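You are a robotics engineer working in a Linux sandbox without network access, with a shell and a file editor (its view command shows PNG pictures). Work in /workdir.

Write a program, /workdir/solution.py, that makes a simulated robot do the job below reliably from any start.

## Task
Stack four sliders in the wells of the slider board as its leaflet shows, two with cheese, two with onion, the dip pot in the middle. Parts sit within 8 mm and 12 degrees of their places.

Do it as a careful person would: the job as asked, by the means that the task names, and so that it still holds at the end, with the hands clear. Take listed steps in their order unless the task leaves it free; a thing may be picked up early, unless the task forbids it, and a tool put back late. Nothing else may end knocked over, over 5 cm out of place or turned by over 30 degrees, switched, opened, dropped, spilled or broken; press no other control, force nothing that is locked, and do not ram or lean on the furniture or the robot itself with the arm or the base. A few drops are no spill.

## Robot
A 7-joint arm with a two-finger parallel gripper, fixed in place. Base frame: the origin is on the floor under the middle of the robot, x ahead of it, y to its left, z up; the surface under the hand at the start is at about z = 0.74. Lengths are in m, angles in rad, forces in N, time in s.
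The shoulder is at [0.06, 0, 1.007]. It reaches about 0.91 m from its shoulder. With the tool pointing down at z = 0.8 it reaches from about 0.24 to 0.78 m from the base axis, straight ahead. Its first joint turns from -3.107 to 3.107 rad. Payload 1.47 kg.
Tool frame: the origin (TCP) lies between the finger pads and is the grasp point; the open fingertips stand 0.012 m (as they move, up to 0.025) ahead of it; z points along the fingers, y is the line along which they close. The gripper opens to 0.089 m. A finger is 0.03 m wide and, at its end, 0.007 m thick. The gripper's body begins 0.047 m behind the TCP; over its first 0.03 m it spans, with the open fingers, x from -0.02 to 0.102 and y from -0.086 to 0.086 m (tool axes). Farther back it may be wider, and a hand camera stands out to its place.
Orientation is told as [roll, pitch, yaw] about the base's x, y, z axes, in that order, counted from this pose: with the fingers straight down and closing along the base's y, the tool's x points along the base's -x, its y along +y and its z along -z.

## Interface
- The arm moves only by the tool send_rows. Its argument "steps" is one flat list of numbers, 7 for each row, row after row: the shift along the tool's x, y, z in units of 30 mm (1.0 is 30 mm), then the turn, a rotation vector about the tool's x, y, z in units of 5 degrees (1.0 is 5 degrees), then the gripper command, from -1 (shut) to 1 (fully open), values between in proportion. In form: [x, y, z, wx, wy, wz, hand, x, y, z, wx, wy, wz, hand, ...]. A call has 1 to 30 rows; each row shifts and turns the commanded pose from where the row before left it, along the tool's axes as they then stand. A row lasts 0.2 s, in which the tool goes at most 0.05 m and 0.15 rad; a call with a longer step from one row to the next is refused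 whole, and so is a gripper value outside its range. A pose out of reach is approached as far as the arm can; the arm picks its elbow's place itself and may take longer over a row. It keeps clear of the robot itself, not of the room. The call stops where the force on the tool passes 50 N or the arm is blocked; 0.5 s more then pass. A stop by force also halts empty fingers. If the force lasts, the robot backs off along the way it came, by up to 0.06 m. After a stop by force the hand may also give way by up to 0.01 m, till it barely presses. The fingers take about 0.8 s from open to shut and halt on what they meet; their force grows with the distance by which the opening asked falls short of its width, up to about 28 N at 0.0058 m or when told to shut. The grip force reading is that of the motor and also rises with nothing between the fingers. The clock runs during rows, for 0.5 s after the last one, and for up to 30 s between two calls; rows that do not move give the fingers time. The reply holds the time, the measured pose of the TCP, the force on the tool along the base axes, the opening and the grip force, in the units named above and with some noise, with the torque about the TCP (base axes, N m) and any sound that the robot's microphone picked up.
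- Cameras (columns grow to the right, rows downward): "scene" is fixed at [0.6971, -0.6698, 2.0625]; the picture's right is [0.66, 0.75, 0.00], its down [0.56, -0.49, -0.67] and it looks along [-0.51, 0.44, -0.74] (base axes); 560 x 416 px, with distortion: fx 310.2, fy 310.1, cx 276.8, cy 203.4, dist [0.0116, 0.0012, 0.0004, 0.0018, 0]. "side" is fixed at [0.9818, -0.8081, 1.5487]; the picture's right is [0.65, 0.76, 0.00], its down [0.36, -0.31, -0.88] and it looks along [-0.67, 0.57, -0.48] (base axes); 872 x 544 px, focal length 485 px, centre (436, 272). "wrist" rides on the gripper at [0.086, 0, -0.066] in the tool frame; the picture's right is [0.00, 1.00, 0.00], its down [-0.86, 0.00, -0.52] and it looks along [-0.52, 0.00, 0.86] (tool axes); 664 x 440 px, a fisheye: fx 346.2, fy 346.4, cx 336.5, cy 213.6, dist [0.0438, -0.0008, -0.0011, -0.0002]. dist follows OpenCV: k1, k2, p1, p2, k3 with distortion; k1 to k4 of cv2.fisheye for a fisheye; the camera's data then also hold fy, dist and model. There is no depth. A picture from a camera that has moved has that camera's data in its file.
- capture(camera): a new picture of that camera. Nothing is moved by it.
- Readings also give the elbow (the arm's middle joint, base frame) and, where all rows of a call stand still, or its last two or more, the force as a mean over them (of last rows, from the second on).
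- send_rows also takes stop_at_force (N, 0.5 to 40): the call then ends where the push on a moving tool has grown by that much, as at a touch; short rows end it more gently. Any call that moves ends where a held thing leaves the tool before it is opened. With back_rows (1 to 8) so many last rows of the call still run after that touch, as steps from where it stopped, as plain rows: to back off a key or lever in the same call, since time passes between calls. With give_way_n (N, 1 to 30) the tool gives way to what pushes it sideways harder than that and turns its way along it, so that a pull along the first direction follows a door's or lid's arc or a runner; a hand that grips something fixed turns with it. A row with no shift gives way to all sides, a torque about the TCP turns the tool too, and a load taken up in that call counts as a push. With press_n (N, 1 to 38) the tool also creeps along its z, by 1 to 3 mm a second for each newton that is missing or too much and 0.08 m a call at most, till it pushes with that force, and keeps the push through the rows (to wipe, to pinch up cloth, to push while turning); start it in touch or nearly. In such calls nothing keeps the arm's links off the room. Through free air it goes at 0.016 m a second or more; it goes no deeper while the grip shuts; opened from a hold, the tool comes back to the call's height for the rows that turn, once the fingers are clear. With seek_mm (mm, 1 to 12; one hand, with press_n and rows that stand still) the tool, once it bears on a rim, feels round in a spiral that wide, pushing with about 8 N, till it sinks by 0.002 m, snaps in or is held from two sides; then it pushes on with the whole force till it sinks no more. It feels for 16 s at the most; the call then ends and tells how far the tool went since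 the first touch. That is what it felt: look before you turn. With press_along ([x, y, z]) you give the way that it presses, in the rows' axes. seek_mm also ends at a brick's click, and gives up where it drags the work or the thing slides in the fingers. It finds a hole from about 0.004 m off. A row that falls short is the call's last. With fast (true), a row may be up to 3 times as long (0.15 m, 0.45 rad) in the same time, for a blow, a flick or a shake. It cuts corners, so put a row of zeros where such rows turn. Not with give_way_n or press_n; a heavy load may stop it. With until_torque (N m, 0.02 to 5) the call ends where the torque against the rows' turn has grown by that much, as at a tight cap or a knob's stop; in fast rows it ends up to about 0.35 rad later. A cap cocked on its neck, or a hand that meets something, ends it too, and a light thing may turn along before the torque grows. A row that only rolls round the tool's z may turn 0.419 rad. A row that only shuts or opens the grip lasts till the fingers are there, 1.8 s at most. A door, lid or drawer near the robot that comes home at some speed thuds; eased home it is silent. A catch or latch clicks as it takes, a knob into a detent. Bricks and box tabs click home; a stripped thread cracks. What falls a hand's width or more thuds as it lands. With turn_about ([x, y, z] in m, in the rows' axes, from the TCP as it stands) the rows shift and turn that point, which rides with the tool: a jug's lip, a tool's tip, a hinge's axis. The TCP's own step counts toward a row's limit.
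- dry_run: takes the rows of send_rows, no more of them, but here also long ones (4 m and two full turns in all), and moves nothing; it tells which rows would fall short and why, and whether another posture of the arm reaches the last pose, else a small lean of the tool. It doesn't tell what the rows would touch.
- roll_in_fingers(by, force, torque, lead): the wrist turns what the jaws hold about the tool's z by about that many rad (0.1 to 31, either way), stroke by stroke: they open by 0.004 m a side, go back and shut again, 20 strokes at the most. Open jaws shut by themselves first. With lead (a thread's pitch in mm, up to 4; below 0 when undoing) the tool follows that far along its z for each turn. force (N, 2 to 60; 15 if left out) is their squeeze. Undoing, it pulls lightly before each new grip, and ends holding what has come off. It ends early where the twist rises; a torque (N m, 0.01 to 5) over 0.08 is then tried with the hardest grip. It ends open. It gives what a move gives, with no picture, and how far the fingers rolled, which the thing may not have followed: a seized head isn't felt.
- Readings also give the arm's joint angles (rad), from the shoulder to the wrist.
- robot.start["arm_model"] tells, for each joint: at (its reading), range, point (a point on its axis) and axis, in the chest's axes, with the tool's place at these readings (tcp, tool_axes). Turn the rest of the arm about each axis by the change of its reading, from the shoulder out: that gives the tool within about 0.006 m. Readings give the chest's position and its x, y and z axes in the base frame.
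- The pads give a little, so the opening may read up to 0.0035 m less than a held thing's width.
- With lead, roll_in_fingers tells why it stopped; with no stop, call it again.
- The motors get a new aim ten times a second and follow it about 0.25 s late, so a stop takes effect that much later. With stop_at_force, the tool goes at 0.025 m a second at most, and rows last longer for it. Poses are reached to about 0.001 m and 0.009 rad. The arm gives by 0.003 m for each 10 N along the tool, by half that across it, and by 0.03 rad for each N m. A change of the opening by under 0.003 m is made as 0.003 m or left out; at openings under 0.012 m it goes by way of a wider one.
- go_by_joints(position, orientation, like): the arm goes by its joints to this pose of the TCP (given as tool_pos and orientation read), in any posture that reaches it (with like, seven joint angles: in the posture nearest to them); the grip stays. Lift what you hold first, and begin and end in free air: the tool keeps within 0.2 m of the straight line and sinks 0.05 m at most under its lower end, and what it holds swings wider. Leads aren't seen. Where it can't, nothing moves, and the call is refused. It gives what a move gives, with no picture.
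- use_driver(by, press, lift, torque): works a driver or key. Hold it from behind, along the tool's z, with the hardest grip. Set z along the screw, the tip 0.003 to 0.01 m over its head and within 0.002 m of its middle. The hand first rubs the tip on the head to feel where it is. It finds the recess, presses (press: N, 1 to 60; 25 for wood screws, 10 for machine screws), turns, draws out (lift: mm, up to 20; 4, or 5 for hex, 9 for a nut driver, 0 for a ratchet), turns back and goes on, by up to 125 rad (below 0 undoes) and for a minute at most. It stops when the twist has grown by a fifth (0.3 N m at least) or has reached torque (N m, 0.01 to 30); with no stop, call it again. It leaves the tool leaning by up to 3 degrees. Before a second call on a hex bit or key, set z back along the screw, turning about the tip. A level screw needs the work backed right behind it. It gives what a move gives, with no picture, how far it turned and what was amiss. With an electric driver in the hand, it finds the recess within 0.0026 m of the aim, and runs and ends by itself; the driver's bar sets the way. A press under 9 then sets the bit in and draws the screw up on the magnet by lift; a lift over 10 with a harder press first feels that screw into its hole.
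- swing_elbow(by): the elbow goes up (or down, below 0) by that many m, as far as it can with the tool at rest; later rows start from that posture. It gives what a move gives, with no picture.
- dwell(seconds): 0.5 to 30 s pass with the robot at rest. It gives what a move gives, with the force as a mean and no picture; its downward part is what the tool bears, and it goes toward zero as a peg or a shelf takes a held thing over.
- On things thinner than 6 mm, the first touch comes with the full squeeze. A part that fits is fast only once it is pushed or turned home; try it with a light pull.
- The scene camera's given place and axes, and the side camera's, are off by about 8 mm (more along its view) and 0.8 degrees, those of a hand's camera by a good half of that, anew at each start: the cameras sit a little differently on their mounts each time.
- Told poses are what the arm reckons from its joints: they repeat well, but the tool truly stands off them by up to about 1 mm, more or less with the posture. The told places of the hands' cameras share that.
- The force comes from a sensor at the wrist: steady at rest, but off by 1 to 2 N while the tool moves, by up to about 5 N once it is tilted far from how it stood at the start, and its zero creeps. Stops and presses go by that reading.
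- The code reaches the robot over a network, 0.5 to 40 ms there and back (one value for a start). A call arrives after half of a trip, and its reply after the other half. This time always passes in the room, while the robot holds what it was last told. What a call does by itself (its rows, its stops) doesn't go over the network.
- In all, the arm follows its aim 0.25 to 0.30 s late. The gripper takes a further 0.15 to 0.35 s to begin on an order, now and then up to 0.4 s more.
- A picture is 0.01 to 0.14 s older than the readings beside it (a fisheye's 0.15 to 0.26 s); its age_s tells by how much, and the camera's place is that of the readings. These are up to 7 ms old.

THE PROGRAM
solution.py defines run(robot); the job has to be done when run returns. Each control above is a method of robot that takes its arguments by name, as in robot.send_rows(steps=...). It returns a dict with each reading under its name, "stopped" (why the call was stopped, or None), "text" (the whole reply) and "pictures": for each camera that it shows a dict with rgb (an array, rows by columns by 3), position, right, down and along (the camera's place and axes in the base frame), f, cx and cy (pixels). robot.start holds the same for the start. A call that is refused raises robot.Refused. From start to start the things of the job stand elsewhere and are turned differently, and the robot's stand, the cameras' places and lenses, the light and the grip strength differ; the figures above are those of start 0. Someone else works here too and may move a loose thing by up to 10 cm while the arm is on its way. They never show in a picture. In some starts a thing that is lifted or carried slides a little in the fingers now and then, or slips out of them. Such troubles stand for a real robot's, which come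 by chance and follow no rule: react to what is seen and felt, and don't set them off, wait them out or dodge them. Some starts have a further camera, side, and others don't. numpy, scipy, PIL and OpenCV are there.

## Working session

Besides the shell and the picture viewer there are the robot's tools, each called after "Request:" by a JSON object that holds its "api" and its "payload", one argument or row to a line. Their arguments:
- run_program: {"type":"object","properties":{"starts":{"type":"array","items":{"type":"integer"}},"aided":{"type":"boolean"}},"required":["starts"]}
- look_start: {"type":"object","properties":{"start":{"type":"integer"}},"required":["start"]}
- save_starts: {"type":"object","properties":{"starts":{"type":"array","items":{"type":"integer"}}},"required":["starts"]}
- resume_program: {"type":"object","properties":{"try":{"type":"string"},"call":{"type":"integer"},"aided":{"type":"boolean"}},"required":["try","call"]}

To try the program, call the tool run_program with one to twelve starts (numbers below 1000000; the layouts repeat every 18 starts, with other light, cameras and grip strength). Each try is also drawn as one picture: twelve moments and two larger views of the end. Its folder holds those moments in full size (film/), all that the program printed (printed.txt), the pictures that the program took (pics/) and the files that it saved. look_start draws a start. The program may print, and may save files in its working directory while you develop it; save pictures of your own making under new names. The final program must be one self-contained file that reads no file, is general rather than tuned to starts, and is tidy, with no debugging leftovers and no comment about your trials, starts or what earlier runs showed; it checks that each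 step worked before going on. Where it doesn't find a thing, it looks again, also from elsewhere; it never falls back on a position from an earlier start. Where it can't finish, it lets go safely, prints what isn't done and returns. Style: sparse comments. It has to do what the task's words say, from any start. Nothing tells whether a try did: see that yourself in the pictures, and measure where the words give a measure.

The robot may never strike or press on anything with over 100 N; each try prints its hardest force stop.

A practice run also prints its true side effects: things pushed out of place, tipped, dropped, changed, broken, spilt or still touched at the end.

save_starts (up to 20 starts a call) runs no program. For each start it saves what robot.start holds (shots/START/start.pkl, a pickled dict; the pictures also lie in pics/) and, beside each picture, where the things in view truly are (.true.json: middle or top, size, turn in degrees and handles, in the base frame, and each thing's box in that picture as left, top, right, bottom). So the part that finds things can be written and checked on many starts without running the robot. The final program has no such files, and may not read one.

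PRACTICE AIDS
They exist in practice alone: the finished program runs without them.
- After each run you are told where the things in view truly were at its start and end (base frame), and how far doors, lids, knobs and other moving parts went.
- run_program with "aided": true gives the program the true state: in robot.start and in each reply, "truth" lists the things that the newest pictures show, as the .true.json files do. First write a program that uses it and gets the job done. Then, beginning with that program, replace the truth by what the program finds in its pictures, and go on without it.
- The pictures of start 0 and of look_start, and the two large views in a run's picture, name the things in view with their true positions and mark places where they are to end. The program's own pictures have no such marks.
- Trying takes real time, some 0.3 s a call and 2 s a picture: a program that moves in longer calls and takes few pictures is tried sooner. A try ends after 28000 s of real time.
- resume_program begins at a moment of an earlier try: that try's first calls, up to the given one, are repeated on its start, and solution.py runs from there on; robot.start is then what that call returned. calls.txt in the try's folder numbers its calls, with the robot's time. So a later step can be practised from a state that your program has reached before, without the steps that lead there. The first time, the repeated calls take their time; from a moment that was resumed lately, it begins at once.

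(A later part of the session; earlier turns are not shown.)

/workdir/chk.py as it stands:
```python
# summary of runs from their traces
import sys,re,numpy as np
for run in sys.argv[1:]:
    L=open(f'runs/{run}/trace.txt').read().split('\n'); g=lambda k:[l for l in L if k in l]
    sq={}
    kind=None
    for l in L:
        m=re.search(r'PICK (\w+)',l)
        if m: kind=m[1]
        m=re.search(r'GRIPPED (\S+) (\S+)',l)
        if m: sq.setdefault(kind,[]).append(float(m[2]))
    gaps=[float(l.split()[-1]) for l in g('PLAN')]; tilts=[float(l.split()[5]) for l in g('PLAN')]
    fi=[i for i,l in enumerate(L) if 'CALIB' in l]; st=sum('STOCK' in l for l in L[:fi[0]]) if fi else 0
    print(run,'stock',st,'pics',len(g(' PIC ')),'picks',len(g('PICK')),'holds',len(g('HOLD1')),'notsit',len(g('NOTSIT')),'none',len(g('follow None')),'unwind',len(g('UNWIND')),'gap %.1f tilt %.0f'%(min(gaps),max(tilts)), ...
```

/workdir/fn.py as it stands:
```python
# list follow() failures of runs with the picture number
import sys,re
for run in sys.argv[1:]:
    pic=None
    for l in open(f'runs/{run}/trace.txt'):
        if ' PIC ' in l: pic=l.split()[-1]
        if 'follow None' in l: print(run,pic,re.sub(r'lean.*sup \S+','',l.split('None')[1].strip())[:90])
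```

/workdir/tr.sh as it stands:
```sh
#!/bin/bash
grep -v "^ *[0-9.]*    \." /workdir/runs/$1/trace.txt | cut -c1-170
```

Request:
{"api": "run_program", "payload": {
  "starts": [4,7,8,9,10,11],
  "aided": true
}}

```text
start 4: the program ran to its end; ended at 628 s after 472 calls; force stops 0; side effects: none; picture: runs/017_start4/film.png
truly, at the start (base frame, m): slider board middle [0.257, 0.51, 0.748], turned -53.0 degrees; dip pot middle [0.09, 0.418, 0.755], turned 88.0 degrees; bun base middle [0.059, 0.539, 0.752], turned 135.0 degrees; grilled patty middle [0.302, 0.319, 0.751], turned 131.0 degrees; cheese square middle [0.357, 0.256, 0.751], turned -49.0 degrees; bun top middle [-0.001, 0.598, 0.756], turned 135.0 degrees; bun base middle [0.117, 0.598, 0.752], turned -155.0 degrees; grilled patty middle [0.387, 0.64, 0.747], turned 146.0 degrees; cheese square middle [0.419, 0.31, 0.751], turned -43.0 degrees; bun top middle [0.057, 0.657, 0.756], turned -175.0 degrees; bun base middle [0.175, 0.657, 0.752], turned -85.0 degrees; grilled patty middle [0.426, 0.428, 0.751], turned -159.0 degrees; onion slice middle [0.482, 0.365, 0.752], turned -37.0 degrees; bun top middle [0.116, 0.716, 0.756], turned -125.0 degrees; bun base middle [0.234, 0.716, 0.752], turned -15.0 degrees; grilled patty middle [0.489, 0.483, 0.751], turned -124.0 degrees
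truly, at the end (base frame, m): slider board middle [0.257, 0.51, 0.748], turned -53.0 degrees; dip pot middle [0.257, 0.511, 0.767], turned 39.0 degrees; bun base middle [0.185, 0.522, 0.76], turned 82.0 degrees; grilled patty middle [0.185, 0.521, 0.775], turned 115.0 degrees; cheese square middle [0.246, 0.435, 0.784], turned -53.0 degrees; bun top middle [0.185, 0.52, 0.799], turned 76.0 degrees; bun base middle [0.246, 0.439, 0.76], turned 158.0 degrees; grilled patty middle [0.33, 0.499, 0.775], turned 97.0 degrees; cheese square middle [0.182, 0.52, 0.784], turned -53.0 degrees; bun top middle [0.247, 0.437, 0.799], turned 132.0 degrees; bun base middle [0.33, 0.5, 0.76], turned -128.0 degrees; grilled patty middle [0.246, 0.437, 0.775], turned -159.0 degrees; onion slice middle [0.267, 0.583, 0.785], turned -42.0 degrees; bun top middle [0.33, 0.499, 0.801], turned -173.0 degrees; bun base middle [0.267, 0.583, 0.76], turned -69.0 degrees; grilled patty middle [0.267, 0.583, 0.775], turned -128.0 degrees
Trying again: the patty slipped out of the fingers.
Done: four sliders and the dip pot are on the board.

start 7: the program ran to its end; ended at 611 s after 456 calls; force stops 0; side effects: none; picture: runs/017_start7/film.png
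truly, at the start (base frame, m): slider board middle [0.373, 0.5, 0.748], turned -52.0 degrees; dip pot middle [0.289, 0.373, 0.755], turned 162.0 degrees; bun base middle [0.136, 0.493, 0.752], turned 135.0 degrees; grilled patty middle [0.181, 0.401, 0.747], turned -174.0 degrees; cheese square middle [0.43, 0.167, 0.751], turned -44.0 degrees; bun top middle [0.076, 0.552, 0.756], turned 135.0 degrees; bun base middle [0.194, 0.552, 0.752], turned -155.0 degrees; grilled patty middle [0.269, 0.28, 0.747], turned -144.0 degrees; cheese square middle [0.487, 0.227, 0.751], turned -38.0 degrees; bun top middle [0.135, 0.611, 0.756], turned -175.0 degrees; bun base middle [0.253, 0.611, 0.752], turned -85.0 degrees; grilled patty middle [0.353, 0.224, 0.751], turned -167.0 degrees; onion slice middle [0.544, 0.287, 0.752], turned -32.0 degrees; bun top middle [0.193, 0.67, 0.756], turned -125.0 degrees; bun base middle [0.311, 0.67, 0.752], turned -15.0 degrees; grilled patty middle [0.482, 0.358, 0.751], turned 168.0 degrees
truly, at the end (base frame, m): slider board middle [0.373, 0.5, 0.748], turned -52.0 degrees; dip pot middle [0.373, 0.5, 0.767], turned 143.0 degrees; bun base middle [0.302, 0.509, 0.76], turned 90.0 degrees; grilled patty middle [0.366, 0.427, 0.775], turned 151.0 degrees; cheese square middle [0.364, 0.426, 0.784], turned -52.0 degrees; bun top middle [0.3, 0.509, 0.799], turned 85.0 degrees; bun base middle [0.366, 0.428, 0.76], turned 167.0 degrees; grilled patty middle [0.447, 0.493, 0.775], turned -159.0 degrees; cheese square middle [0.3, 0.508, 0.784], turned -53.0 degrees; bun top middle [0.365, 0.428, 0.799], turned 140.0 degrees; bun base middle [0.382, 0.574, 0.76], turned -119.0 degrees; grilled patty middle [0.302, 0.51, 0.775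], turned -165.0 degrees; onion slice middle [0.447, 0.492, 0.785], turned -24.0 degrees; bun top middle [0.382, 0.573, 0.801], turned -165.0 degrees; bun base middle [0.446, 0.492, 0.76], turned -53.0 degrees; grilled patty middle [0.383, 0.574, 0.775], turned 167.0 degrees
Trying again: the bun base slipped out of the fingers.
Done: four sliders and the dip pot are on the board.

start 8: the program ran to its end; ended at 615 s after 461 calls; force stops 0; side effects: none; picture: runs/017_start8/film.png
truly, at the start (base frame, m): slider board middle [0.282, 0.598, 0.748], turned -47.0 degrees; dip pot middle [0.191, 0.501, 0.755], turned 54.0 degrees; bun base middle [0.014, 0.562, 0.752], turned 136.0 degrees; grilled patty middle [0.249, 0.339, 0.751], turned 135.0 degrees; cheese square middle [0.308, 0.28, 0.751], turned -45.0 degrees; bun top middle [-0.047, 0.621, 0.756], turned 136.0 degrees; bun base middle [0.071, 0.621, 0.752], turned -154.0 degrees; grilled patty middle [0.307, 0.398, 0.751], turned 170.0 degrees; cheese square middle [0.367, 0.338, 0.751], turned -39.0 degrees; bun top middle [0.011, 0.68, 0.756], turned -174.0 degrees; bun base middle [0.129, 0.681, 0.752], turned -84.0 degrees; grilled patty middle [0.353, 0.224, 0.747], turned 38.0 degrees; onion slice middle [0.425, 0.397, 0.752], turned -33.0 degrees; bun top middle [0.115, 0.471, 0.752], turned 154.0 degrees; bun base middle [0.187, 0.74, 0.752], turned -14.0 degrees; grilled patty middle [0.425, 0.515, 0.751], turned -120.0 degrees
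truly, at the end (base frame, m): slider board middle [0.282, 0.598, 0.748], turned -47.0 degrees; dip pot middle [0.282, 0.598, 0.767], turned 22.0 degrees; bun base middle [0.21, 0.602, 0.76], turned 84.0 degrees; grilled patty middle [0.356, 0.596, 0.775], turned 117.0 degrees; cheese square middle [0.278, 0.524, 0.784], turned -47.0 degrees; bun top middle [0.21, 0.601, 0.799], turned 78.0 degrees; bun base middle [0.285, 0.672, 0.76], turned 160.0 degrees; grilled patty middle [0.21, 0.603, 0.775], turned 154.0 degrees; cheese square middle [0.208, 0.599, 0.784], turned -47.0 degrees; bun top middle [0.28, 0.526, 0.799], turned 134.0 degrees; bun base middle [0.281, 0.525, 0.76], turned -126.0 degrees; grilled patty middle [0.281, 0.526, 0.775], turned 88.0 degrees; onion slice middle [0.356, 0.596, 0.785], turned -37.0 degrees; bun top middle [0.286, 0.673, 0.801], turned 154.0 degrees; bun base middle [0.356, 0.596, 0.76], turned -52.0 degrees; grilled patty middle [0.285, 0.672, 0.775], turned -132.0 degrees
Trying again: the bun top slipped out of the fingers.
Done: four sliders and the dip pot are on the board.

start 9: the program ran to its end; ended at 597 s after 434 calls; force stops 0; side effects: none; picture: runs/017_start9/film.png
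truly, at the start (base frame, m): slider board middle [0.451, 0.493, 0.748], turned 132.0 degrees; dip pot middle [0.274, 0.406, 0.755], turned -12.0 degrees; bun base middle [0.18, 0.45, 0.752], turned 136.0 degrees; grilled patty middle [0.48, 0.257, 0.751], turned 80.0 degrees; cheese square middle [0.497, 0.167, 0.751], turned -46.0 degrees; bun top middle [0.12, 0.509, 0.756], turned 136.0 degrees; bun base middle [0.238, 0.51, 0.752], turned -154.0 degrees; grilled patty middle [0.321, 0.331, 0.747], turned -175.0 degrees; cheese square middle [0.557, 0.225, 0.751], turned -40.0 degrees; bun top middle [0.178, 0.568, 0.756], turned -174.0 degrees; bun base middle [0.296, 0.569, 0.752], turned -84.0 degrees; grilled patty middle [0.559, 0.343, 0.751], turned -156.0 degrees; onion slice middle [0.617, 0.283, 0.752], turned -34.0 degrees; bun top middle [0.236, 0.628, 0.756], turned -124.0 degrees; bun base middle [0.354, 0.628, 0.752], turned -14.0 degrees; grilled patty middle [0.618, 0.401, 0.751], turned -121.0 degrees
truly, at the end (base frame, m): slider board middle [0.451, 0.493, 0.748], turned 132.0 degrees; dip pot middle [0.451, 0.494, 0.767], turned -33.0 degrees; bun base middle [0.378, 0.497, 0.76], turned 102.0 degrees; grilled patty middle [0.447, 0.421, 0.775], turned 90.0 degrees; cheese square middle [0.445, 0.419, 0.784], turned -49.0 degrees; bun top middle [0.377, 0.497, 0.799], turned 94.0 degrees; bun base middle [0.455, 0.567, 0.76], turned 169.0 degrees; grilled patty middle [0.378, 0.499, 0.775], turned 174.0 degrees; cheese square middle [0.376, 0.497, 0.784], turned -48.0 degrees; bun top middle [0.456, 0.567, 0.801], turned 148.0 degrees; bun base middle [0.447, 0.42, 0.76], turned -118.0 degrees; grilled patty middle [0.524, 0.489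, 0.775], turned -149.0 degrees; onion slice middle [0.525, 0.489, 0.785], turned -18.0 degrees; bun top middle [0.447, 0.42, 0.799], turned -157.0 degrees; bun base middle [0.525, 0.49, 0.76], turned -22.0 degrees; grilled patty middle [0.455, 0.567, 0.775], turned -123.0 degrees
Done: four sliders and the dip pot are on the board.

start 10: the program ran to its end; ended at 600 s after 448 calls; force stops 0; side effects: none; picture: runs/017_start10/film.png
truly, at the start (base frame, m): slider board middle [0.311, 0.562, 0.748], turned -52.0 degrees; dip pot middle [0.178, 0.496, 0.755], turned -59.0 degrees; bun base middle [0.108, 0.431, 0.748], turned 138.0 degrees; grilled patty middle [0.311, 0.321, 0.751], turned 137.0 degrees; cheese square middle [0.372, 0.264, 0.751], turned -43.0 degrees; bun top middle [-0.014, 0.578, 0.756], turned 136.0 degrees; bun base middle [0.067, 0.542, 0.752], turned -137.0 degrees; grilled patty middle [0.24, 0.409, 0.747], turned 81.0 degrees; cheese square middle [0.429, 0.324, 0.751], turned -37.0 degrees; bun top middle [0.044, 0.637, 0.756], turned -174.0 degrees; bun base middle [0.162, 0.638, 0.752], turned -84.0 degrees; grilled patty middle [0.407, 0.426, 0.751], turned -80.0 degrees; onion slice middle [0.485, 0.385, 0.752], turned -31.0 degrees; bun top middle [0.102, 0.696, 0.756], turned -124.0 degrees; bun base middle [0.22, 0.697, 0.752], turned -14.0 degrees; grilled patty middle [0.481, 0.503, 0.751], turned -118.0 degrees
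truly, at the end (base frame, m): slider board middle [0.311, 0.562, 0.748], turned -52.0 degrees; dip pot middle [0.31, 0.563, 0.767], turned -97.0 degrees; bun base middle [0.303, 0.489, 0.76], turned 104.0 degrees; grilled patty middle [0.303, 0.49, 0.775], turned 123.0 degrees; cheese square middle [0.301, 0.488, 0.784], turned -51.0 degrees; bun top middle [0.238, 0.57, 0.799], turned 77.0 degrees; bun base middle [0.239, 0.571, 0.76], turned 172.0 degrees; grilled patty middle [0.239, 0.572, 0.775], turned 52.0 degrees; cheese square middle [0.237, 0.57, 0.784], turned -52.0 degrees; bun top middle [0.319, 0.636, 0.801], turned 133.0 degrees; bun base middle [0.32, 0.636, 0.76], turned -127.0 degrees; grilled patty middle [0.385, 0.555, 0.775], turned -92.0 degrees; onion slice middle [0.385, 0.554, 0.785], turned -35.0 degrees; bun top middle [0.303, 0.489, 0.799], turned -173.0 degrees; bun base middle [0.385, 0.554, 0.76], turned -58.0 degrees; grilled patty middle [0.32, 0.635, 0.775], turned -123.0 degrees
Trying again: the bun base is no longer where it was seen.
Done: four sliders and the dip pot are on the board.

start 11: the program ran to its end; ended at 618 s after 456 calls; force stops 0; side effects: none; picture: runs/017_start11/film.png
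truly, at the start (base frame, m): slider board middle [0.366, 0.451, 0.748], turned -48.0 degrees; dip pot middle [0.237, 0.222, 0.755], turned -180.0 degrees; bun base middle [0.093, 0.438, 0.752], turned 135.0 degrees; grilled patty middle [0.343, 0.192, 0.751], turned 137.0 degrees; cheese square middle [0.404, 0.134, 0.751], turned -43.0 degrees; bun top middle [0.034, 0.498, 0.756], turned 135.0 degrees; bun base middle [0.163, 0.325, 0.748], turned 115.0 degrees; grilled patty middle [0.399, 0.252, 0.751], turned 172.0 degrees; cheese square middle [0.461, 0.195, 0.751], turned -37.0 degrees; bun top middle [0.095, 0.568, 0.756], turned 71.0 degrees; bun base middle [0.173, 0.518, 0.752], turned 31.0 degrees; grilled patty middle [0.279, 0.335, 0.747], turned 149.0 degrees; onion slice middle [0.517, 0.255, 0.752], turned -31.0 degrees; bun top middle [0.166, 0.634, 0.756], turned -66.0 degrees; bun base middle [0.27, 0.613, 0.752], turned -15.0 degrees; grilled patty middle [0.513, 0.373, 0.751], turned -118.0 degrees
truly, at the end (base frame, m): slider board middle [0.366, 0.451, 0.748], turned -48.0 degrees; dip pot middle [0.365, 0.45, 0.767], turned 177.0 degrees; bun base middle [0.293, 0.456, 0.76], turned 91.0 degrees; grilled patty middle [0.364, 0.378, 0.775], turned 145.0 degrees; cheese square middle [0.361, 0.377, 0.784], turned -48.0 degrees; bun top middle [0.293, 0.454, 0.799], turned 83.0 degrees; bun base middle [0.364, 0.379, 0.76], turned 85.0 degrees; grilled patty middle [0.293, 0.456, 0.775], turned 178.0 degrees; cheese square middle [0.293, 0.455, 0.784], turned -49.0 degrees; bun top middle [0.362, 0.378, 0.799], turned 28.0 degrees; bun base middle [0.371, 0.525, 0.76], turned -4.0 degrees; grilled patty middle [0.441, 0.448, 0.775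], turned 134.0 degrees; onion slice middle [0.44, 0.448, 0.785], turned -18.0 degrees; bun top middle [0.439, 0.448, 0.801], turned -104.0 degrees; bun base middle [0.439, 0.447, 0.76], turned -44.0 degrees; grilled patty middle [0.37, 0.524, 0.775], turned -115.0 degrees
Trying again: the dip pot slipped out of the fingers.
Done: four sliders and the dip pot are on the board.
```

```bash
cd /workdir && python chk.py 017_start{4,7,8,9,10,11}; python fn.py 017_start{4,7,8,9,10,11}; ls runs/017_start9/film runs/017_start9/pics | head -30
```

```text
017_start4 stock 18 pics 84 picks 18 holds 17 notsit 0 none 0 unwind 2 gap 9.0 tilt 20 pot 9.0-9.0 base 3.4-4.2 patty 3.2-4.6 onion 3.4-3.9 cheese 3.5-3.7 top 3.2-4.5
017_start7 stock 17 pics 84 picks 18 holds 17 notsit 0 none 0 unwind 0 gap 6.0 tilt 16 pot 5.9-5.9 base 3.5-4.6 patty 3.3-5.0 onion 3.8-4.9 cheese 2.6-3.4 top 2.5-4.4
017_start8 stock 17 pics 84 picks 18 holds 17 notsit 0 none 0 unwind 2 gap 7.0 tilt 24 pot 7.4-7.4 base 3.7-5.0 patty 3.7-5.6 onion 4.0-4.9 cheese 3.4-3.7 top 3.7-5.9
017_start9 stock 17 pics 79 picks 17 holds 17 notsit 0 none 0 unwind 1 gap 6.3 tilt 10 pot 4.2-4.2 base 2.9-4.0 patty 2.9-4.1 onion 3.5-4.5 cheese 2.6-2.8 top 2.1-4.0
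017_start10 stock 17 pics 84 picks 18 holds 17 notsit 0 none 1 unwind 1 gap 8.0 tilt 16 pot 7.3-7.3 base 3.3-4.5 patty 3.0-5.5 onion 4.8-4.8 cheese 3.3-3.8 top 2.4-4.5
017_start11 stock 17 pics 84 picks 18 holds 17 notsit 0 none 0 unwind 0 gap 8.6 tilt 16 pot 6.1-6.5 base 3.8-4.9 patty 3.5-4.9 onion 4.5-4.6 cheese 2.9-3.4 top 2.7-4.3
017_start10 20 base [108.2, 431.6, 740.8]  ERR [-58.8, 57.6, 0.8] tilt 0
runs/017_start9/film:
00_0s.png
01_17s.png
02_62s.png
03_83s.png
04_108s.png
05_152s.png
06_190s.png
07_266s.png
08_332s.png
09_412s.png
10_564s.png
11_597s.png

runs/017_start9/pics:
000_scene.json
000_scene.png
000_side.json
000_side.png
000_wrist.json
000_wrist.png
001_scene.json
001_scene.png
005_wrist.json
005_wrist.png
008_wrist.json
008_wrist.png
012_wrist.json
012_wrist.png
016_wrist.json
```

View /workdir/runs/017_start9/film.png

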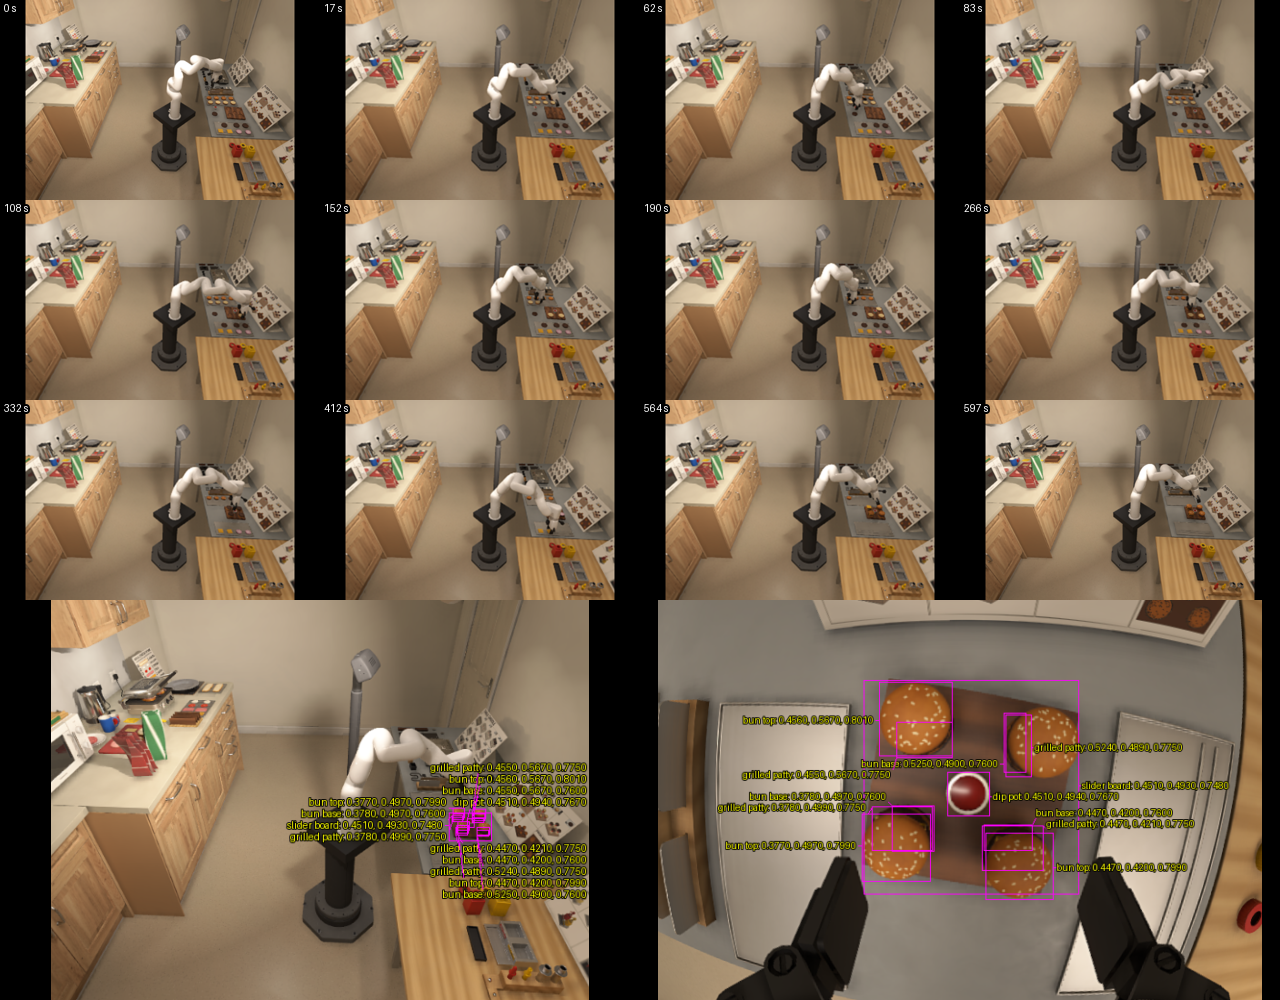

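Request:
{"api": "run_program", "payload": {
  "starts": [12,13,14,15,16,17],
  "aided": true
}}

```text
start 12: the program ran to its end; ended at 605 s after 459 calls; force stops 0; side effects: none; picture: runs/018_start12/film.png
truly, at the start (base frame, m): slider board middle [0.308, 0.556, 0.748], turned -47.0 degrees; dip pot middle [0.252, 0.411, 0.755], turned 154.0 degrees; bun base middle [0.181, 0.47, 0.748], turned 168.0 degrees; grilled patty middle [0.323, 0.346, 0.751], turned 136.0 degrees; cheese square middle [0.384, 0.288, 0.751], turned -44.0 degrees; bun top middle [0.077, 0.589, 0.756], turned 42.0 degrees; bun base middle [0.152, 0.644, 0.752], turned -158.0 degrees; grilled patty middle [0.38, 0.406, 0.751], turned 171.0 degrees; cheese square middle [0.441, 0.348, 0.751], turned -38.0 degrees; bun top middle [0.072, 0.681, 0.756], turned 34.0 degrees; bun base middle [0.213, 0.7, 0.752], turned -88.0 degrees; grilled patty middle [0.438, 0.466, 0.751], turned -154.0 degrees; onion slice middle [0.498, 0.408, 0.752], turned -32.0 degrees; bun top middle [0.157, 0.762, 0.756], turned -128.0 degrees; bun base middle [0.275, 0.756, 0.752], turned -18.0 degrees; grilled patty middle [0.618, 0.402, 0.747], turned 124.0 degrees
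truly, at the end (base frame, m): slider board middle [0.308, 0.556, 0.748], turned -47.0 degrees; dip pot middle [0.308, 0.556, 0.767], turned 132.0 degrees; bun base middle [0.381, 0.554, 0.76], turned 136.0 degrees; grilled patty middle [0.382, 0.555, 0.775], turned 127.0 degrees; cheese square middle [0.306, 0.484, 0.784], turned -47.0 degrees; bun top middle [0.306, 0.484, 0.799], turned -4.0 degrees; bun base middle [0.306, 0.483, 0.76], turned 164.0 degrees; grilled patty middle [0.235, 0.56, 0.775], turned 163.0 degrees; cheese square middle [0.233, 0.558, 0.784], turned -48.0 degrees; bun top middle [0.234, 0.559, 0.799], turned -12.0 degrees; bun base middle [0.234, 0.56, 0.76], turned -123.0 degrees; grilled patty middle [0.311, 0.631, 0.775], turned -161.0 degrees; onion slice middle [0.312, 0.631, 0.785], turned -33.0 degrees; bun top middle [0.381, 0.553, 0.801], turned -168.0 degrees; bun base middle [0.31, 0.63, 0.76], turned -48.0 degrees; grilled patty middle [0.304, 0.483, 0.775], turned 123.0 degrees
Done: four sliders and the dip pot are on the board.

start 13: the program ran to its end; ended at 589 s after 444 calls; force stops 0; side effects: none; picture: runs/018_start13/film.png
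truly, at the start (base frame, m): slider board middle [0.354, 0.45, 0.748], turned -48.0 degrees; dip pot middle [0.272, 0.295, 0.755], turned 145.0 degrees; bun base middle [0.102, 0.437, 0.752], turned 137.0 degrees; grilled patty middle [0.31, 0.18, 0.751], turned 135.0 degrees; cheese square middle [0.37, 0.121, 0.751], turned -45.0 degrees; bun top middle [0.088, 0.544, 0.756], turned 28.0 degrees; bun base middle [0.159, 0.497, 0.752], turned -153.0 degrees; grilled patty middle [0.369, 0.239, 0.751], turned 170.0 degrees; cheese square middle [0.428, 0.18, 0.751], turned -39.0 degrees; bun top middle [0.168, 0.343, 0.752], turned 133.0 degrees; bun base middle [0.216, 0.557, 0.752], turned -83.0 degrees; grilled patty middle [0.427, 0.298, 0.751], turned -155.0 degrees; onion slice middle [0.487, 0.239, 0.752], turned -33.0 degrees; bun top middle [0.155, 0.615, 0.756], turned -123.0 degrees; bun base middle [0.273, 0.618, 0.752], turned -13.0 degrees; grilled patty middle [0.486, 0.357, 0.751], turned -120.0 degrees
truly, at the end (base frame, m): slider board middle [0.354, 0.45, 0.748], turned -48.0 degrees; dip pot middle [0.354, 0.45, 0.767], turned 132.0 degrees; bun base middle [0.281, 0.456, 0.76], turned 94.0 degrees; grilled patty middle [0.351, 0.378, 0.775], turned 141.0 degrees; cheese square middle [0.348, 0.376, 0.784], turned -48.0 degrees; bun top middle [0.281, 0.455, 0.799], turned -14.0 degrees; bun base middle [0.357, 0.523, 0.76], turned 165.0 degrees; grilled patty middle [0.428, 0.448, 0.775], turned 175.0 degrees; cheese square middle [0.28, 0.454, 0.784], turned -48.0 degrees; bun top middle [0.427, 0.447, 0.801], turned 102.0 degrees; bun base middle [0.351, 0.377, 0.76], turned -116.0 degrees; grilled patty middle [0.281, 0.455, 0.775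], turned -152.0 degrees; onion slice middle [0.428, 0.448, 0.785], turned -19.0 degrees; bun top middle [0.351, 0.378, 0.799], turned -163.0 degrees; bun base middle [0.428, 0.447, 0.76], turned -50.0 degrees; grilled patty middle [0.359, 0.525, 0.775], turned -117.0 degrees
Done: four sliders and the dip pot are on the board.

start 14: the program ran to its end; ended at 615 s after 462 calls; force stops 0; side effects: none; picture: runs/018_start14/film.png
truly, at the start (base frame, m): slider board middle [0.428, 0.526, 0.748], turned -43.0 degrees; dip pot middle [0.222, 0.35, 0.755], turned -161.0 degrees; bun base middle [0.174, 0.519, 0.752], turned 132.0 degrees; grilled patty middle [0.256, 0.424, 0.747], turned -112.0 degrees; cheese square middle [0.455, 0.201, 0.751], turned -44.0 degrees; bun top middle [0.118, 0.581, 0.756], turned 132.0 degrees; bun base middle [0.236, 0.575, 0.752], turned -158.0 degrees; grilled patty middle [0.334, 0.356, 0.747], turned -100.0 degrees; cheese square middle [0.513, 0.26, 0.751], turned -38.0 degrees; bun top middle [0.179, 0.637, 0.756], turned -178.0 degrees; bun base middle [0.297, 0.63, 0.752], turned -88.0 degrees; grilled patty middle [0.511, 0.378, 0.751], turned -154.0 degrees; onion slice middle [0.571, 0.32, 0.752], turned -32.0 degrees; bun top middle [0.241, 0.693, 0.756], turned -128.0 degrees; bun base middle [0.359, 0.686, 0.752], turned -18.0 degrees; grilled patty middle [0.568, 0.438, 0.751], turned -119.0 degrees
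truly, at the end (base frame, m): slider board middle [0.428, 0.526, 0.748], turned -43.0 degrees; dip pot middle [0.428, 0.526, 0.767], turned -178.0 degrees; bun base middle [0.355, 0.523, 0.76], turned 102.0 degrees; grilled patty middle [0.356, 0.524, 0.775], turned -130.0 degrees; cheese square middle [0.431, 0.451, 0.784], turned -43.0 degrees; bun top middle [0.356, 0.523, 0.799], turned 95.0 degrees; bun base middle [0.425, 0.599, 0.76], turned 174.0 degrees; grilled patty middle [0.433, 0.454, 0.775], turned -105.0 degrees; cheese square middle [0.354, 0.522, 0.784], turned -43.0 degrees; bun top middle [0.425, 0.601, 0.801], turned 150.0 degrees; bun base middle [0.432, 0.453, 0.76], turned -110.0 degrees; grilled patty middle [0.503, 0.53, 0.775], turned -147.0 degrees; onion slice middle [0.502, 0.53, 0.785], turned -17.0 degrees; bun top middle [0.432, 0.453, 0.799], turned -160.0 degrees; bun base middle [0.502, 0.53, 0.76], turned -59.0 degrees; grilled patty middle [0.426, 0.601, 0.775], turned -112.0 degrees
Trying again: the bun base slipped out of the fingers.
Done: four sliders and the dip pot are on the board.

start 15: the program ran to its end; ended at 644 s after 475 calls; force stops 0; side effects: none; picture: runs/018_start15/film.png
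truly, at the start (base frame, m): slider board middle [0.458, 0.561, 0.748], turned -46.0 degrees; dip pot middle [0.306, 0.5, 0.755], turned 128.0 degrees; bun base middle [0.226, 0.444, 0.748], turned 61.0 degrees; grilled patty middle [0.343, 0.433, 0.747], turned 138.0 degrees; cheese square middle [0.485, 0.244, 0.751], turned -45.0 degrees; bun top middle [0.126, 0.572, 0.756], turned 135.0 degrees; bun base middle [0.244, 0.572, 0.752], turned -155.0 degrees; grilled patty middle [0.484, 0.362, 0.751], turned 170.0 degrees; cheese square middle [0.543, 0.303, 0.751], turned -39.0 degrees; bun top middle [0.185, 0.631, 0.756], turned -175.0 degrees; bun base middle [0.303, 0.631, 0.752], turned -85.0 degrees; grilled patty middle [0.543, 0.421, 0.751], turned -155.0 degrees; onion slice middle [0.602, 0.362, 0.752], turned -33.0 degrees; bun top middle [0.243, 0.69, 0.756], turned -125.0 degrees; bun base middle [0.361, 0.69, 0.752], turned -15.0 degrees; grilled patty middle [0.601, 0.48, 0.751], turned -120.0 degrees
truly, at the end (base frame, m): slider board middle [0.458, 0.561, 0.748], turned -46.0 degrees; dip pot middle [0.458, 0.56, 0.767], turned 108.0 degrees; bun base middle [0.385, 0.563, 0.76], turned 34.0 degrees; grilled patty middle [0.386, 0.563, 0.775], turned 124.0 degrees; cheese square middle [0.458, 0.487, 0.784], turned -47.0 degrees; bun top middle [0.385, 0.563, 0.799], turned 100.0 degrees; bun base middle [0.461, 0.634, 0.76], turned 176.0 degrees; grilled patty middle [0.458, 0.488, 0.775], turned 173.0 degrees; cheese square middle [0.384, 0.561, 0.784], turned -47.0 degrees; bun top middle [0.461, 0.634, 0.801], turned 150.0 degrees; bun base middle [0.458, 0.488, 0.76], turned -118.0 degrees; grilled patty middle [0.531, 0.559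, 0.775], turned -153.0 degrees; onion slice middle [0.534, 0.56, 0.785], turned -23.0 degrees; bun top middle [0.457, 0.488, 0.799], turned -156.0 degrees; bun base middle [0.531, 0.559, 0.76], turned -45.0 degrees; grilled patty middle [0.46, 0.634, 0.775], turned -118.0 degrees
Trying again: nothing was felt under the onion.
Done: four sliders and the dip pot are on the board.

start 16: the program ran to its end; ended at 627 s after 459 calls; force stops 0; side effects: none; picture: runs/018_start16/film.png
truly, at the start (base frame, m): slider board middle [0.419, 0.43, 0.748], turned -41.0 degrees; dip pot middle [0.24, 0.289, 0.755], turned -148.0 degrees; bun base middle [0.153, 0.409, 0.752], turned 138.0 degrees; grilled patty middle [0.319, 0.322, 0.747], turned 39.0 degrees; cheese square middle [0.444, 0.111, 0.751], turned -45.0 degrees; bun top middle [0.09, 0.465, 0.756], turned 138.0 degrees; bun base middle [0.208, 0.471, 0.752], turned -152.0 degrees; grilled patty middle [0.412, 0.183, 0.751], turned -66.0 degrees; cheese square middle [0.502, 0.17, 0.751], turned -39.0 degrees; bun top middle [0.146, 0.527, 0.756], turned -172.0 degrees; bun base middle [0.264, 0.532, 0.752], turned -82.0 degrees; grilled patty middle [0.501, 0.288, 0.751], turned -155.0 degrees; onion slice middle [0.561, 0.229, 0.752], turned -33.0 degrees; bun top middle [0.246, 0.652, 0.756], turned -44.0 degrees; bun base middle [0.319, 0.594, 0.752], turned -12.0 degrees; grilled patty middle [0.56, 0.347, 0.751], turned -120.0 degrees
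truly, at the end (base frame, m): slider board middle [0.419, 0.43, 0.748], turned -41.0 degrees; dip pot middle [0.419, 0.431, 0.767], turned -157.0 degrees; bun base middle [0.345, 0.426, 0.76], turned 109.0 degrees; grilled patty middle [0.414, 0.504, 0.775], turned 37.0 degrees; cheese square middle [0.423, 0.356, 0.784], turned -41.0 degrees; bun top middle [0.415, 0.505, 0.801], turned 101.0 degrees; bun base middle [0.414, 0.504, 0.76], turned 177.0 degrees; grilled patty middle [0.425, 0.358, 0.775], turned -15.0 degrees; cheese square middle [0.345, 0.425, 0.784], turned -41.0 degrees; bun top middle [0.424, 0.358, 0.799], turned 155.0 degrees; bun base middle [0.425, 0.357, 0.76], turned -102.0 degrees; grilled patty middle [0.493, 0.436, 0.775], turned -91.0 degrees; onion slice middle [0.493, 0.437, 0.785], turned -8.0 degrees; bun top middle [0.347, 0.428, 0.799], turned -93.0 degrees; bun base middle [0.493, 0.437, 0.76], turned -59.0 degrees; grilled patty middle [0.345, 0.427, 0.775], turned -106.0 degrees
Trying again: the patty is no longer where it was seen.
Done: four sliders and the dip pot are on the board.

start 17: the program ran to its end; ended at 622 s after 457 calls; force stops 0; side effects: none; picture: runs/018_start17/film.png
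truly, at the start (base frame, m): slider board middle [0.287, 0.528, 0.748], turned -47.0 degrees; dip pot middle [0.157, 0.424, 0.755], turned 34.0 degrees; bun base middle [0.217, 0.351, 0.748], turned 39.0 degrees; grilled patty middle [0.284, 0.304, 0.751], turned 135.0 degrees; cheese square middle [0.343, 0.244, 0.751], turned -45.0 degrees; bun top middle [0.019, 0.597, 0.756], turned 137.0 degrees; bun base middle [0.137, 0.6, 0.752], turned -153.0 degrees; grilled patty middle [0.343, 0.362, 0.751], turned 170.0 degrees; cheese square middle [0.402, 0.303, 0.751], turned -39.0 degrees; bun top middle [0.076, 0.658, 0.756], turned -173.0 degrees; bun base middle [0.194, 0.661, 0.752], turned -83.0 degrees; grilled patty middle [0.401, 0.421, 0.751], turned -155.0 degrees; onion slice middle [0.461, 0.362, 0.752], turned -33.0 degrees; bun top middle [0.132, 0.718, 0.756], turned -123.0 degrees; bun base middle [0.25, 0.722, 0.752], turned -13.0 degrees; grilled patty middle [0.444, 0.225, 0.747], turned 32.0 degrees
truly, at the end (base frame, m): slider board middle [0.287, 0.528, 0.748], turned -47.0 degrees; dip pot middle [0.287, 0.528, 0.767], turned -2.0 degrees; bun base middle [0.286, 0.456, 0.76], turned -6.0 degrees; grilled patty middle [0.363, 0.527, 0.775], turned 124.0 degrees; cheese square middle [0.284, 0.454, 0.784], turned -47.0 degrees; bun top middle [0.291, 0.602, 0.801], turned 86.0 degrees; bun base middle [0.214, 0.531, 0.76], turned 167.0 degrees; grilled patty middle [0.216, 0.532, 0.775], turned 161.0 degrees; cheese square middle [0.212, 0.531, 0.784], turned -47.0 degrees; bun top middle [0.286, 0.456, 0.799], turned 141.0 degrees; bun base middle [0.361, 0.527, 0.76], turned -119.0 degrees; grilled patty middle [0.291, 0.603,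 0.775], turned -163.0 degrees; onion slice middle [0.363, 0.527, 0.785], turned -33.0 degrees; bun top middle [0.362, 0.526, 0.801], turned -165.0 degrees; bun base middle [0.29, 0.602, 0.76], turned -60.0 degrees; grilled patty middle [0.287, 0.456, 0.775], turned 45.0 degrees
Trying again: the bun top is no longer where it was seen.
Done: four sliders and the dip pot are on the board.
```

```bash
cd /workdir && python chk.py 018_start{12,13,14,15,16,17}; python fn.py 018_start{12,13,14,15,16,17}; grep -B22 -A16 "nothing was felt" runs/018_start15/trace.txt | cut -c1-175; ./tr.sh 017_start4 | grep -m18 STOCK | cut -c1-100
```

```text
018_start12 stock 17 pics 85 picks 17 holds 17 notsit 6 none 6 unwind 0 gap 8.2 tilt 34 pot 9.8-9.8 base 3.8-5.2 patty 3.4-5.7 onion 5.3-5.8 cheese 3.0-3.0 top 2.9-5.2
018_start13 stock 17 pics 79 picks 17 holds 17 notsit 0 none 0 unwind 0 gap 6.1 tilt 2 pot 10.7-10.7 base 2.8-4.6 patty 3.3-5.3 onion 3.9-4.4 cheese 2.8-4.9 top 3.3-4.8
018_start14 stock 17 pics 84 picks 18 holds 17 notsit 0 none 0 unwind 1 gap 6.1 tilt 22 pot 5.2-5.2 base 3.2-5.1 patty 4.2-5.9 onion 4.5-5.5 cheese 3.6-3.7 top 2.5-4.2
018_start15 stock 17 pics 85 picks 18 holds 18 notsit 0 none 0 unwind 1 gap 6.0 tilt 22 pot 8.4-8.4 base 3.8-5.6 patty 3.9-4.9 onion 4.8-5.7 cheese 3.7-4.0 top 3.1-4.0
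018_start16 stock 17 pics 84 picks 18 holds 17 notsit 0 none 1 unwind 0 gap 6.6 tilt 18 pot 8.8-8.8 base 3.0-5.4 patty 2.5-5.1 onion 3.4-4.0 cheese 3.4-3.9 top 2.9-4.1
018_start17 stock 17 pics 84 picks 18 holds 17 notsit 0 none 1 unwind 1 gap 6.7 tilt 22 pot 7.3-7.3 base 2.6-5.3 patty 4.1-6.2 onion 4.5-5.9 cheese 3.6-3.8 top 3.5-5.7
018_start12 50 onion [309.4, 629.2, 780.9]  ERR [-2.6, -1.8, -0.6] tilt 0
018_start12 52 onion [309.4, 629.2, 780.9]  ERR [-2.6, -1.8, -0.6] tilt 0
018_start12 56 onion [309.5, 629.3, 780.9]  ERR [-2.5, -1.7, -0.6] tilt 0
018_start12 58 onion [309.5, 629.3, 780.9]  ERR [-2.5, -1.7, -0.6] tilt 0
018_start12 62 onion [309.9, 629.2, 780.9]  ERR [-2.1, -1.8, -0.6] tilt 0
018_start12 64 onion [309.9, 629.2, 780.9]  ERR [-2.1, -1.8, -0.6] tilt 0
018_start16 36 patty [500.7, 288.4, 744.1]  ERR [17.7, 50.4, 0.1] tilt 0
018_start17 72 top [18.2, 596.7, 743.7]  ERR [-89.8, -44.3, 0.2] tilt 0
 377.9 follow onion [601.9, 361.6, 748.7] lean 0.0 sup 0.99 ERR [-0.1, -0.4, 0.2] tilt 0
 377.9 settle_pose onion [601.9, 361.6, 748.7] lean 0.0 sup 0.99 ERR [-0.1, -0.4, 0.2] tilt 0
 383.0    . 283 [0.601, 0.361, 0.7882] [-0.002, 0.14, -2.552] F [0.0, -0.8, -0.2] w 0.0636 0.1 q 0.4 0.7 0.2 1.6 -0.2 0.7 0.1 
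 384.1    . 284 [0.6009, 0.3611, 0.7881] [-0.002, 0.14, -2.552] F [0.4, -0.6, -0.2] w 0.0636 0.0 q 0.4 0.7 0.2 1.6 -0.2 0.7 0.1 
 384.1 PIC 52
 384.1 follow onion [601.4, 361.0, 747.5] lean 0.0 sup 0.93 ERR [-0.6, -1.0, -1.0] tilt 0
 384.1 settle_pose onion [601.6, 361.2, 747.8] lean 0.0 sup 0.94 ERR [-0.4, -0.8, -0.7] tilt 0
 385.8    . 286 [0.6009, 0.3613, 0.771] [-0.002, 0.138, -2.552] F [0.0, -0.5, -0.3] w 0.0636 0.0 q 0.4 0.8 0.2 1.6 -0.2 0.7 0.1 
 387.6    . 287 [0.6009, 0.3614, 0.7713] [-0.002, 0.14, -2.552] F [-0.2, -0.4, 0.3] w 0.048 5.7 q 0.4 0.8 0.2 1.6 -0.2 0.7 0.1 
 388.6    . 288 [0.601, 0.3614, 0.7713] [-0.002, 0.14, -2.552] F [-0.1, -0.7, 0.2] w 0.048 5.4 q 0.4 0.8 0.2 1.6 -0.2 0.7 0.1 
 389.6    . 289 [0.601, 0.3614, 0.7713] [-0.002, 0.14, -2.552] F [-0.1, -0.4, 0.4] w 0.048 5.7 q 0.4 0.8 0.2 1.6 -0.2 0.7 0.1 
 389.6 GRIPPED 0.048 5.7
 389.6 PLACE (1, -1) onion [531.9, 558.4, 781.2] lean 0.0 sup 0.00 ERR [-70.1, 196.4, 31.7] tilt 0
 390.9    . 290 [0.6012, 0.3611, 0.8217] [-0.002, 0.14, -2.552] F [-0.1, -0.8, -0.3] w 0.048 5.2 q 0.4 0.7 0.2 1.6 -0.2 0.8 0.1 
 393.3    . 291 [0.532, 0.5584, 0.8196] [0.004, 0.139, -2.382] F [0.2, -1.0, -0.5] w 0.048 6.0 q 0.8 1.0 0.2 1.0 -0.2 1.0 0.2 
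 394.0    . 292 [0.531, 0.5591, 0.8181] [0.002, 0.139, -2.382] F [0.0, -0.8, -0.2] w 0.048 5.3 q 0.8 1.0 0.2 1.0 -0.2 1.0 0.2 
 395.0    . 293 [0.531, 0.5591, 0.8182] [0.002, 0.139, -2.382] F [-0.3, -0.7, -0.1] w 0.048 5.7 q 0.8 1.0 0.2 1.0 -0.2 1.0 0.2 
 395.0 PIC 53
 395.0 HOLD0 onion [531.7, 558.9, 794.7] lean 0.2 sup 0.94 ERR [-0.3, -1.1, -0.8] tilt 0
 395.0 HOLD1 onion [530.1, 557.8, 788.6] lean 3.9 sup 0.71 ERR [-2.1, -2.3, -6.9] tilt 0
 396.2    . 295 [0.5337, 0.5614, 0.8174] [-0.014, 0.072, -2.384] F [0.0, -0.2, -0.5] w 0.048 5.8 q 0.8 1.2 0.2 0.7 -0.2 1.2 0.2 
 399.9    . 296 [0.5342, 0.5611, 0.8052] [-0.012, 0.075, -2.384] F [0.7, -0.7, 1.6] w 0.048 5.5 q 0.8 1.2 0.2 0.7 -0.2 1.2 0.2 
 399.9 PRINT Trying again: nothing was felt under the onion.
 400.9    . 297 [0.5335, 0.5612, 0.8258] [-0.014, 0.071, -2.384] F [0.3, -0.6, -0.4] w 0.048 5.4 q 0.8 1.2 0.2 0.7 -0.2 1.3 0.2 
 403.2    . 298 [0.601, 0.3616, 0.8271] [-0.002, 0.145, -2.55] F [0.2, -0.7, -0.2] w 0.048 5.8 q 0.4 0.7 0.2 1.6 -0.2 0.8 0.1 
 410.1    . 299 [0.601, 0.3614, 0.7714] [0.0, 0.143, -2.55] F [0.1, -0.7, 0.2] w 0.048 6.1 q 0.4 0.8 0.2 1.6 -0.2 0.7 0.1 stopped in row 30: the force on the tool changed by a
 410.1 LETGO onion [600.0, 360.4, 741.8] lean 4.1 sup 0.71 ERR [-2.3, -1.7, -7.7] tilt 0
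 411.2    . 300 [0.601, 0.3614, 0.7714] [0.0, 0.143, -2.55] F [0.1, -0.8, -0.2] w 0.0636 0.1 q 0.4 0.8 0.2 1.6 -0.2 0.7 0.1 
 412.2    . 301 [0.601, 0.3614, 0.7715] [0.0, 0.143, -2.55] F [-0.1, -0.6, -0.3] w 0.0636 0.0 q 0.4 0.8 0.2 1.6 -0.2 0.7 0.1 
 413.8    . 302 [0.6004, 0.3611, 0.8797] [0.0, 0.143, -2.55] F [0.2, -0.6, -0.1] w 0.0636 0.1 q 0.4 0.6 0.2 1.5 -0.1 0.9 0.1 
 414.9    . 303 [0.6205, 0.3038, 0.9419] [-0.002, 0.419, -2.639] F [-0.5, -0.6, -0.2] w 0.0883 0.0 q 0.3 0.3 0.2 1.9 -0.1 0.5 0.1 
 415.9    . 304 [0.621, 0.3038, 0.9422] [0.0, 0.417, -2.641] F [0.1, -0.4, 0.1] w 0.0883 0.1 q 0.3 0.3 0.2 1.9 -0.1 0.6 0.1 
 415.9 PIC 54
 417.9    . 306 [0.5585, 0.3993, 0.9423] [0.0, 0.417, -2.463] F [0.3, -0.4, 0.1] w 0.0883 0.1 q 0.4 0.3 0.3 1.8 -0.1 0.6 0.1 
 418.9    . 307 [0.5585, 0.3994, 0.9423] [0.0, 0.417, -2.463] F [0.3, -0.4, -0.1] w 0.0883 0.0 q 0.4 0.3 0.3 1.8 -0.1 0.6 0.1 
 418.9 PIC 55
 418.9 STOCK top [184.2, 631.0, 742.7] lean 0.0 sup 0.94 ERR [-0.8, 0.0, -0.8] tilt 0
 418.9 STOCK top [242.9, 690.1, 742.8] lean 0.0 sup 0.94 ERR [-0.1, 0.1, -0.7] tilt 0
 418.9 STOCK top [301.3, 748.9, 743.0] lean 0.0 sup 0.94 ERR [58.3, 58.9, -0.5] tilt 0
  41.3 STOCK cheese [418.9, 310.9, 748.4] lean 0.0 sup 0.97 ERR [-0.1, 0.9, -0.1] tilt 0 dyaw 0.5
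  41.3 STOCK patty [301.2, 319.1, 743.9] lean 0.0 sup 0.96 ERR [-0.8, 0.1, -0.1] tilt 0
  41.3 STOCK cheese [356.7, 256.2, 748.7] lean 0.0 sup 0.92 ERR [-0.3, 0.2, 0.2] tilt 0 dyaw 0.5
  41.3 STOCK base [116.4, 597.7, 743.9] lean 0.0 sup 0.85 ERR [-0.6, -0.3, -0.1] tilt 0
  41.3 STOCK base [57.9, 538.5, 743.5] lean 0.0 sup 0.87 ERR [-1.1, -0.5, -0.5] tilt 0
  41.3 STOCK onion [481.4, 365.7, 753.5] lean 0.0 sup 0.97 ERR [-0.6, 0.7, 5.0] tilt 0
  41.3 STOCK top [173.6, 774.9, 743.9] lean 0.0 sup 0.96 ERR [57.6, 58.9, 0.4] tilt 0
  41.3 STOCK pot [89.6, 417.6, 740.2] lean 0.0 sup 0.94 ERR [-0.4, -0.4, 0.2] tilt 0
  41.3 STOCK top [-1.8, 597.7, 743.0] lean 0.0 sup 0.97 ERR [-0.8, -0.3, -0.5] tilt 0
  41.3 STOCK patty [425.9, 428.4, 743.2] lean 0.0 sup 0.98 ERR [-0.1, 0.4, -0.8] tilt 0
  41.3 STOCK onion [543.5, 420.4, 748.6] lean 0.0 sup 0.90 ERR [61.5, 55.4, 0.1] tilt 0
  41.3 STOCK top [115.2, 715.8, 744.2] lean 0.0 sup 0.95 ERR [-0.8, -0.2, 0.7] tilt 0
  41.3 STOCK top [56.7, 656.8, 744.3] lean 0.0 sup 0.96 ERR [-0.3, -0.2, 0.8] tilt 0
  41.3 STOCK patty [386.3, 640.2, 739.5] lean 0.0 sup 0.95 ERR [-0.7, 0.2, -0.5] tilt 0
  41.3 STOCK base [233.1, 715.7, 744.0] lean 0.0 sup 0.88 ERR [-0.9, -0.3, 0.0] tilt 0
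  41.3 STOCK patty [488.2, 483.3, 743.2] lean 0.0 sup 0.95 ERR [-0.8, 0.3, -0.8] tilt 0
  41.3 STOCK base [174.7, 656.7, 743.8] lean 0.0 sup 0.83 ERR [-0.3, -0.3, -0.2] tilt 0
  41.3 STOCK patty [553.6, 666.4, 756.3] lean 0.0 sup 0.66 ERR [166.6, 26.4, 16.3] tilt 0
```

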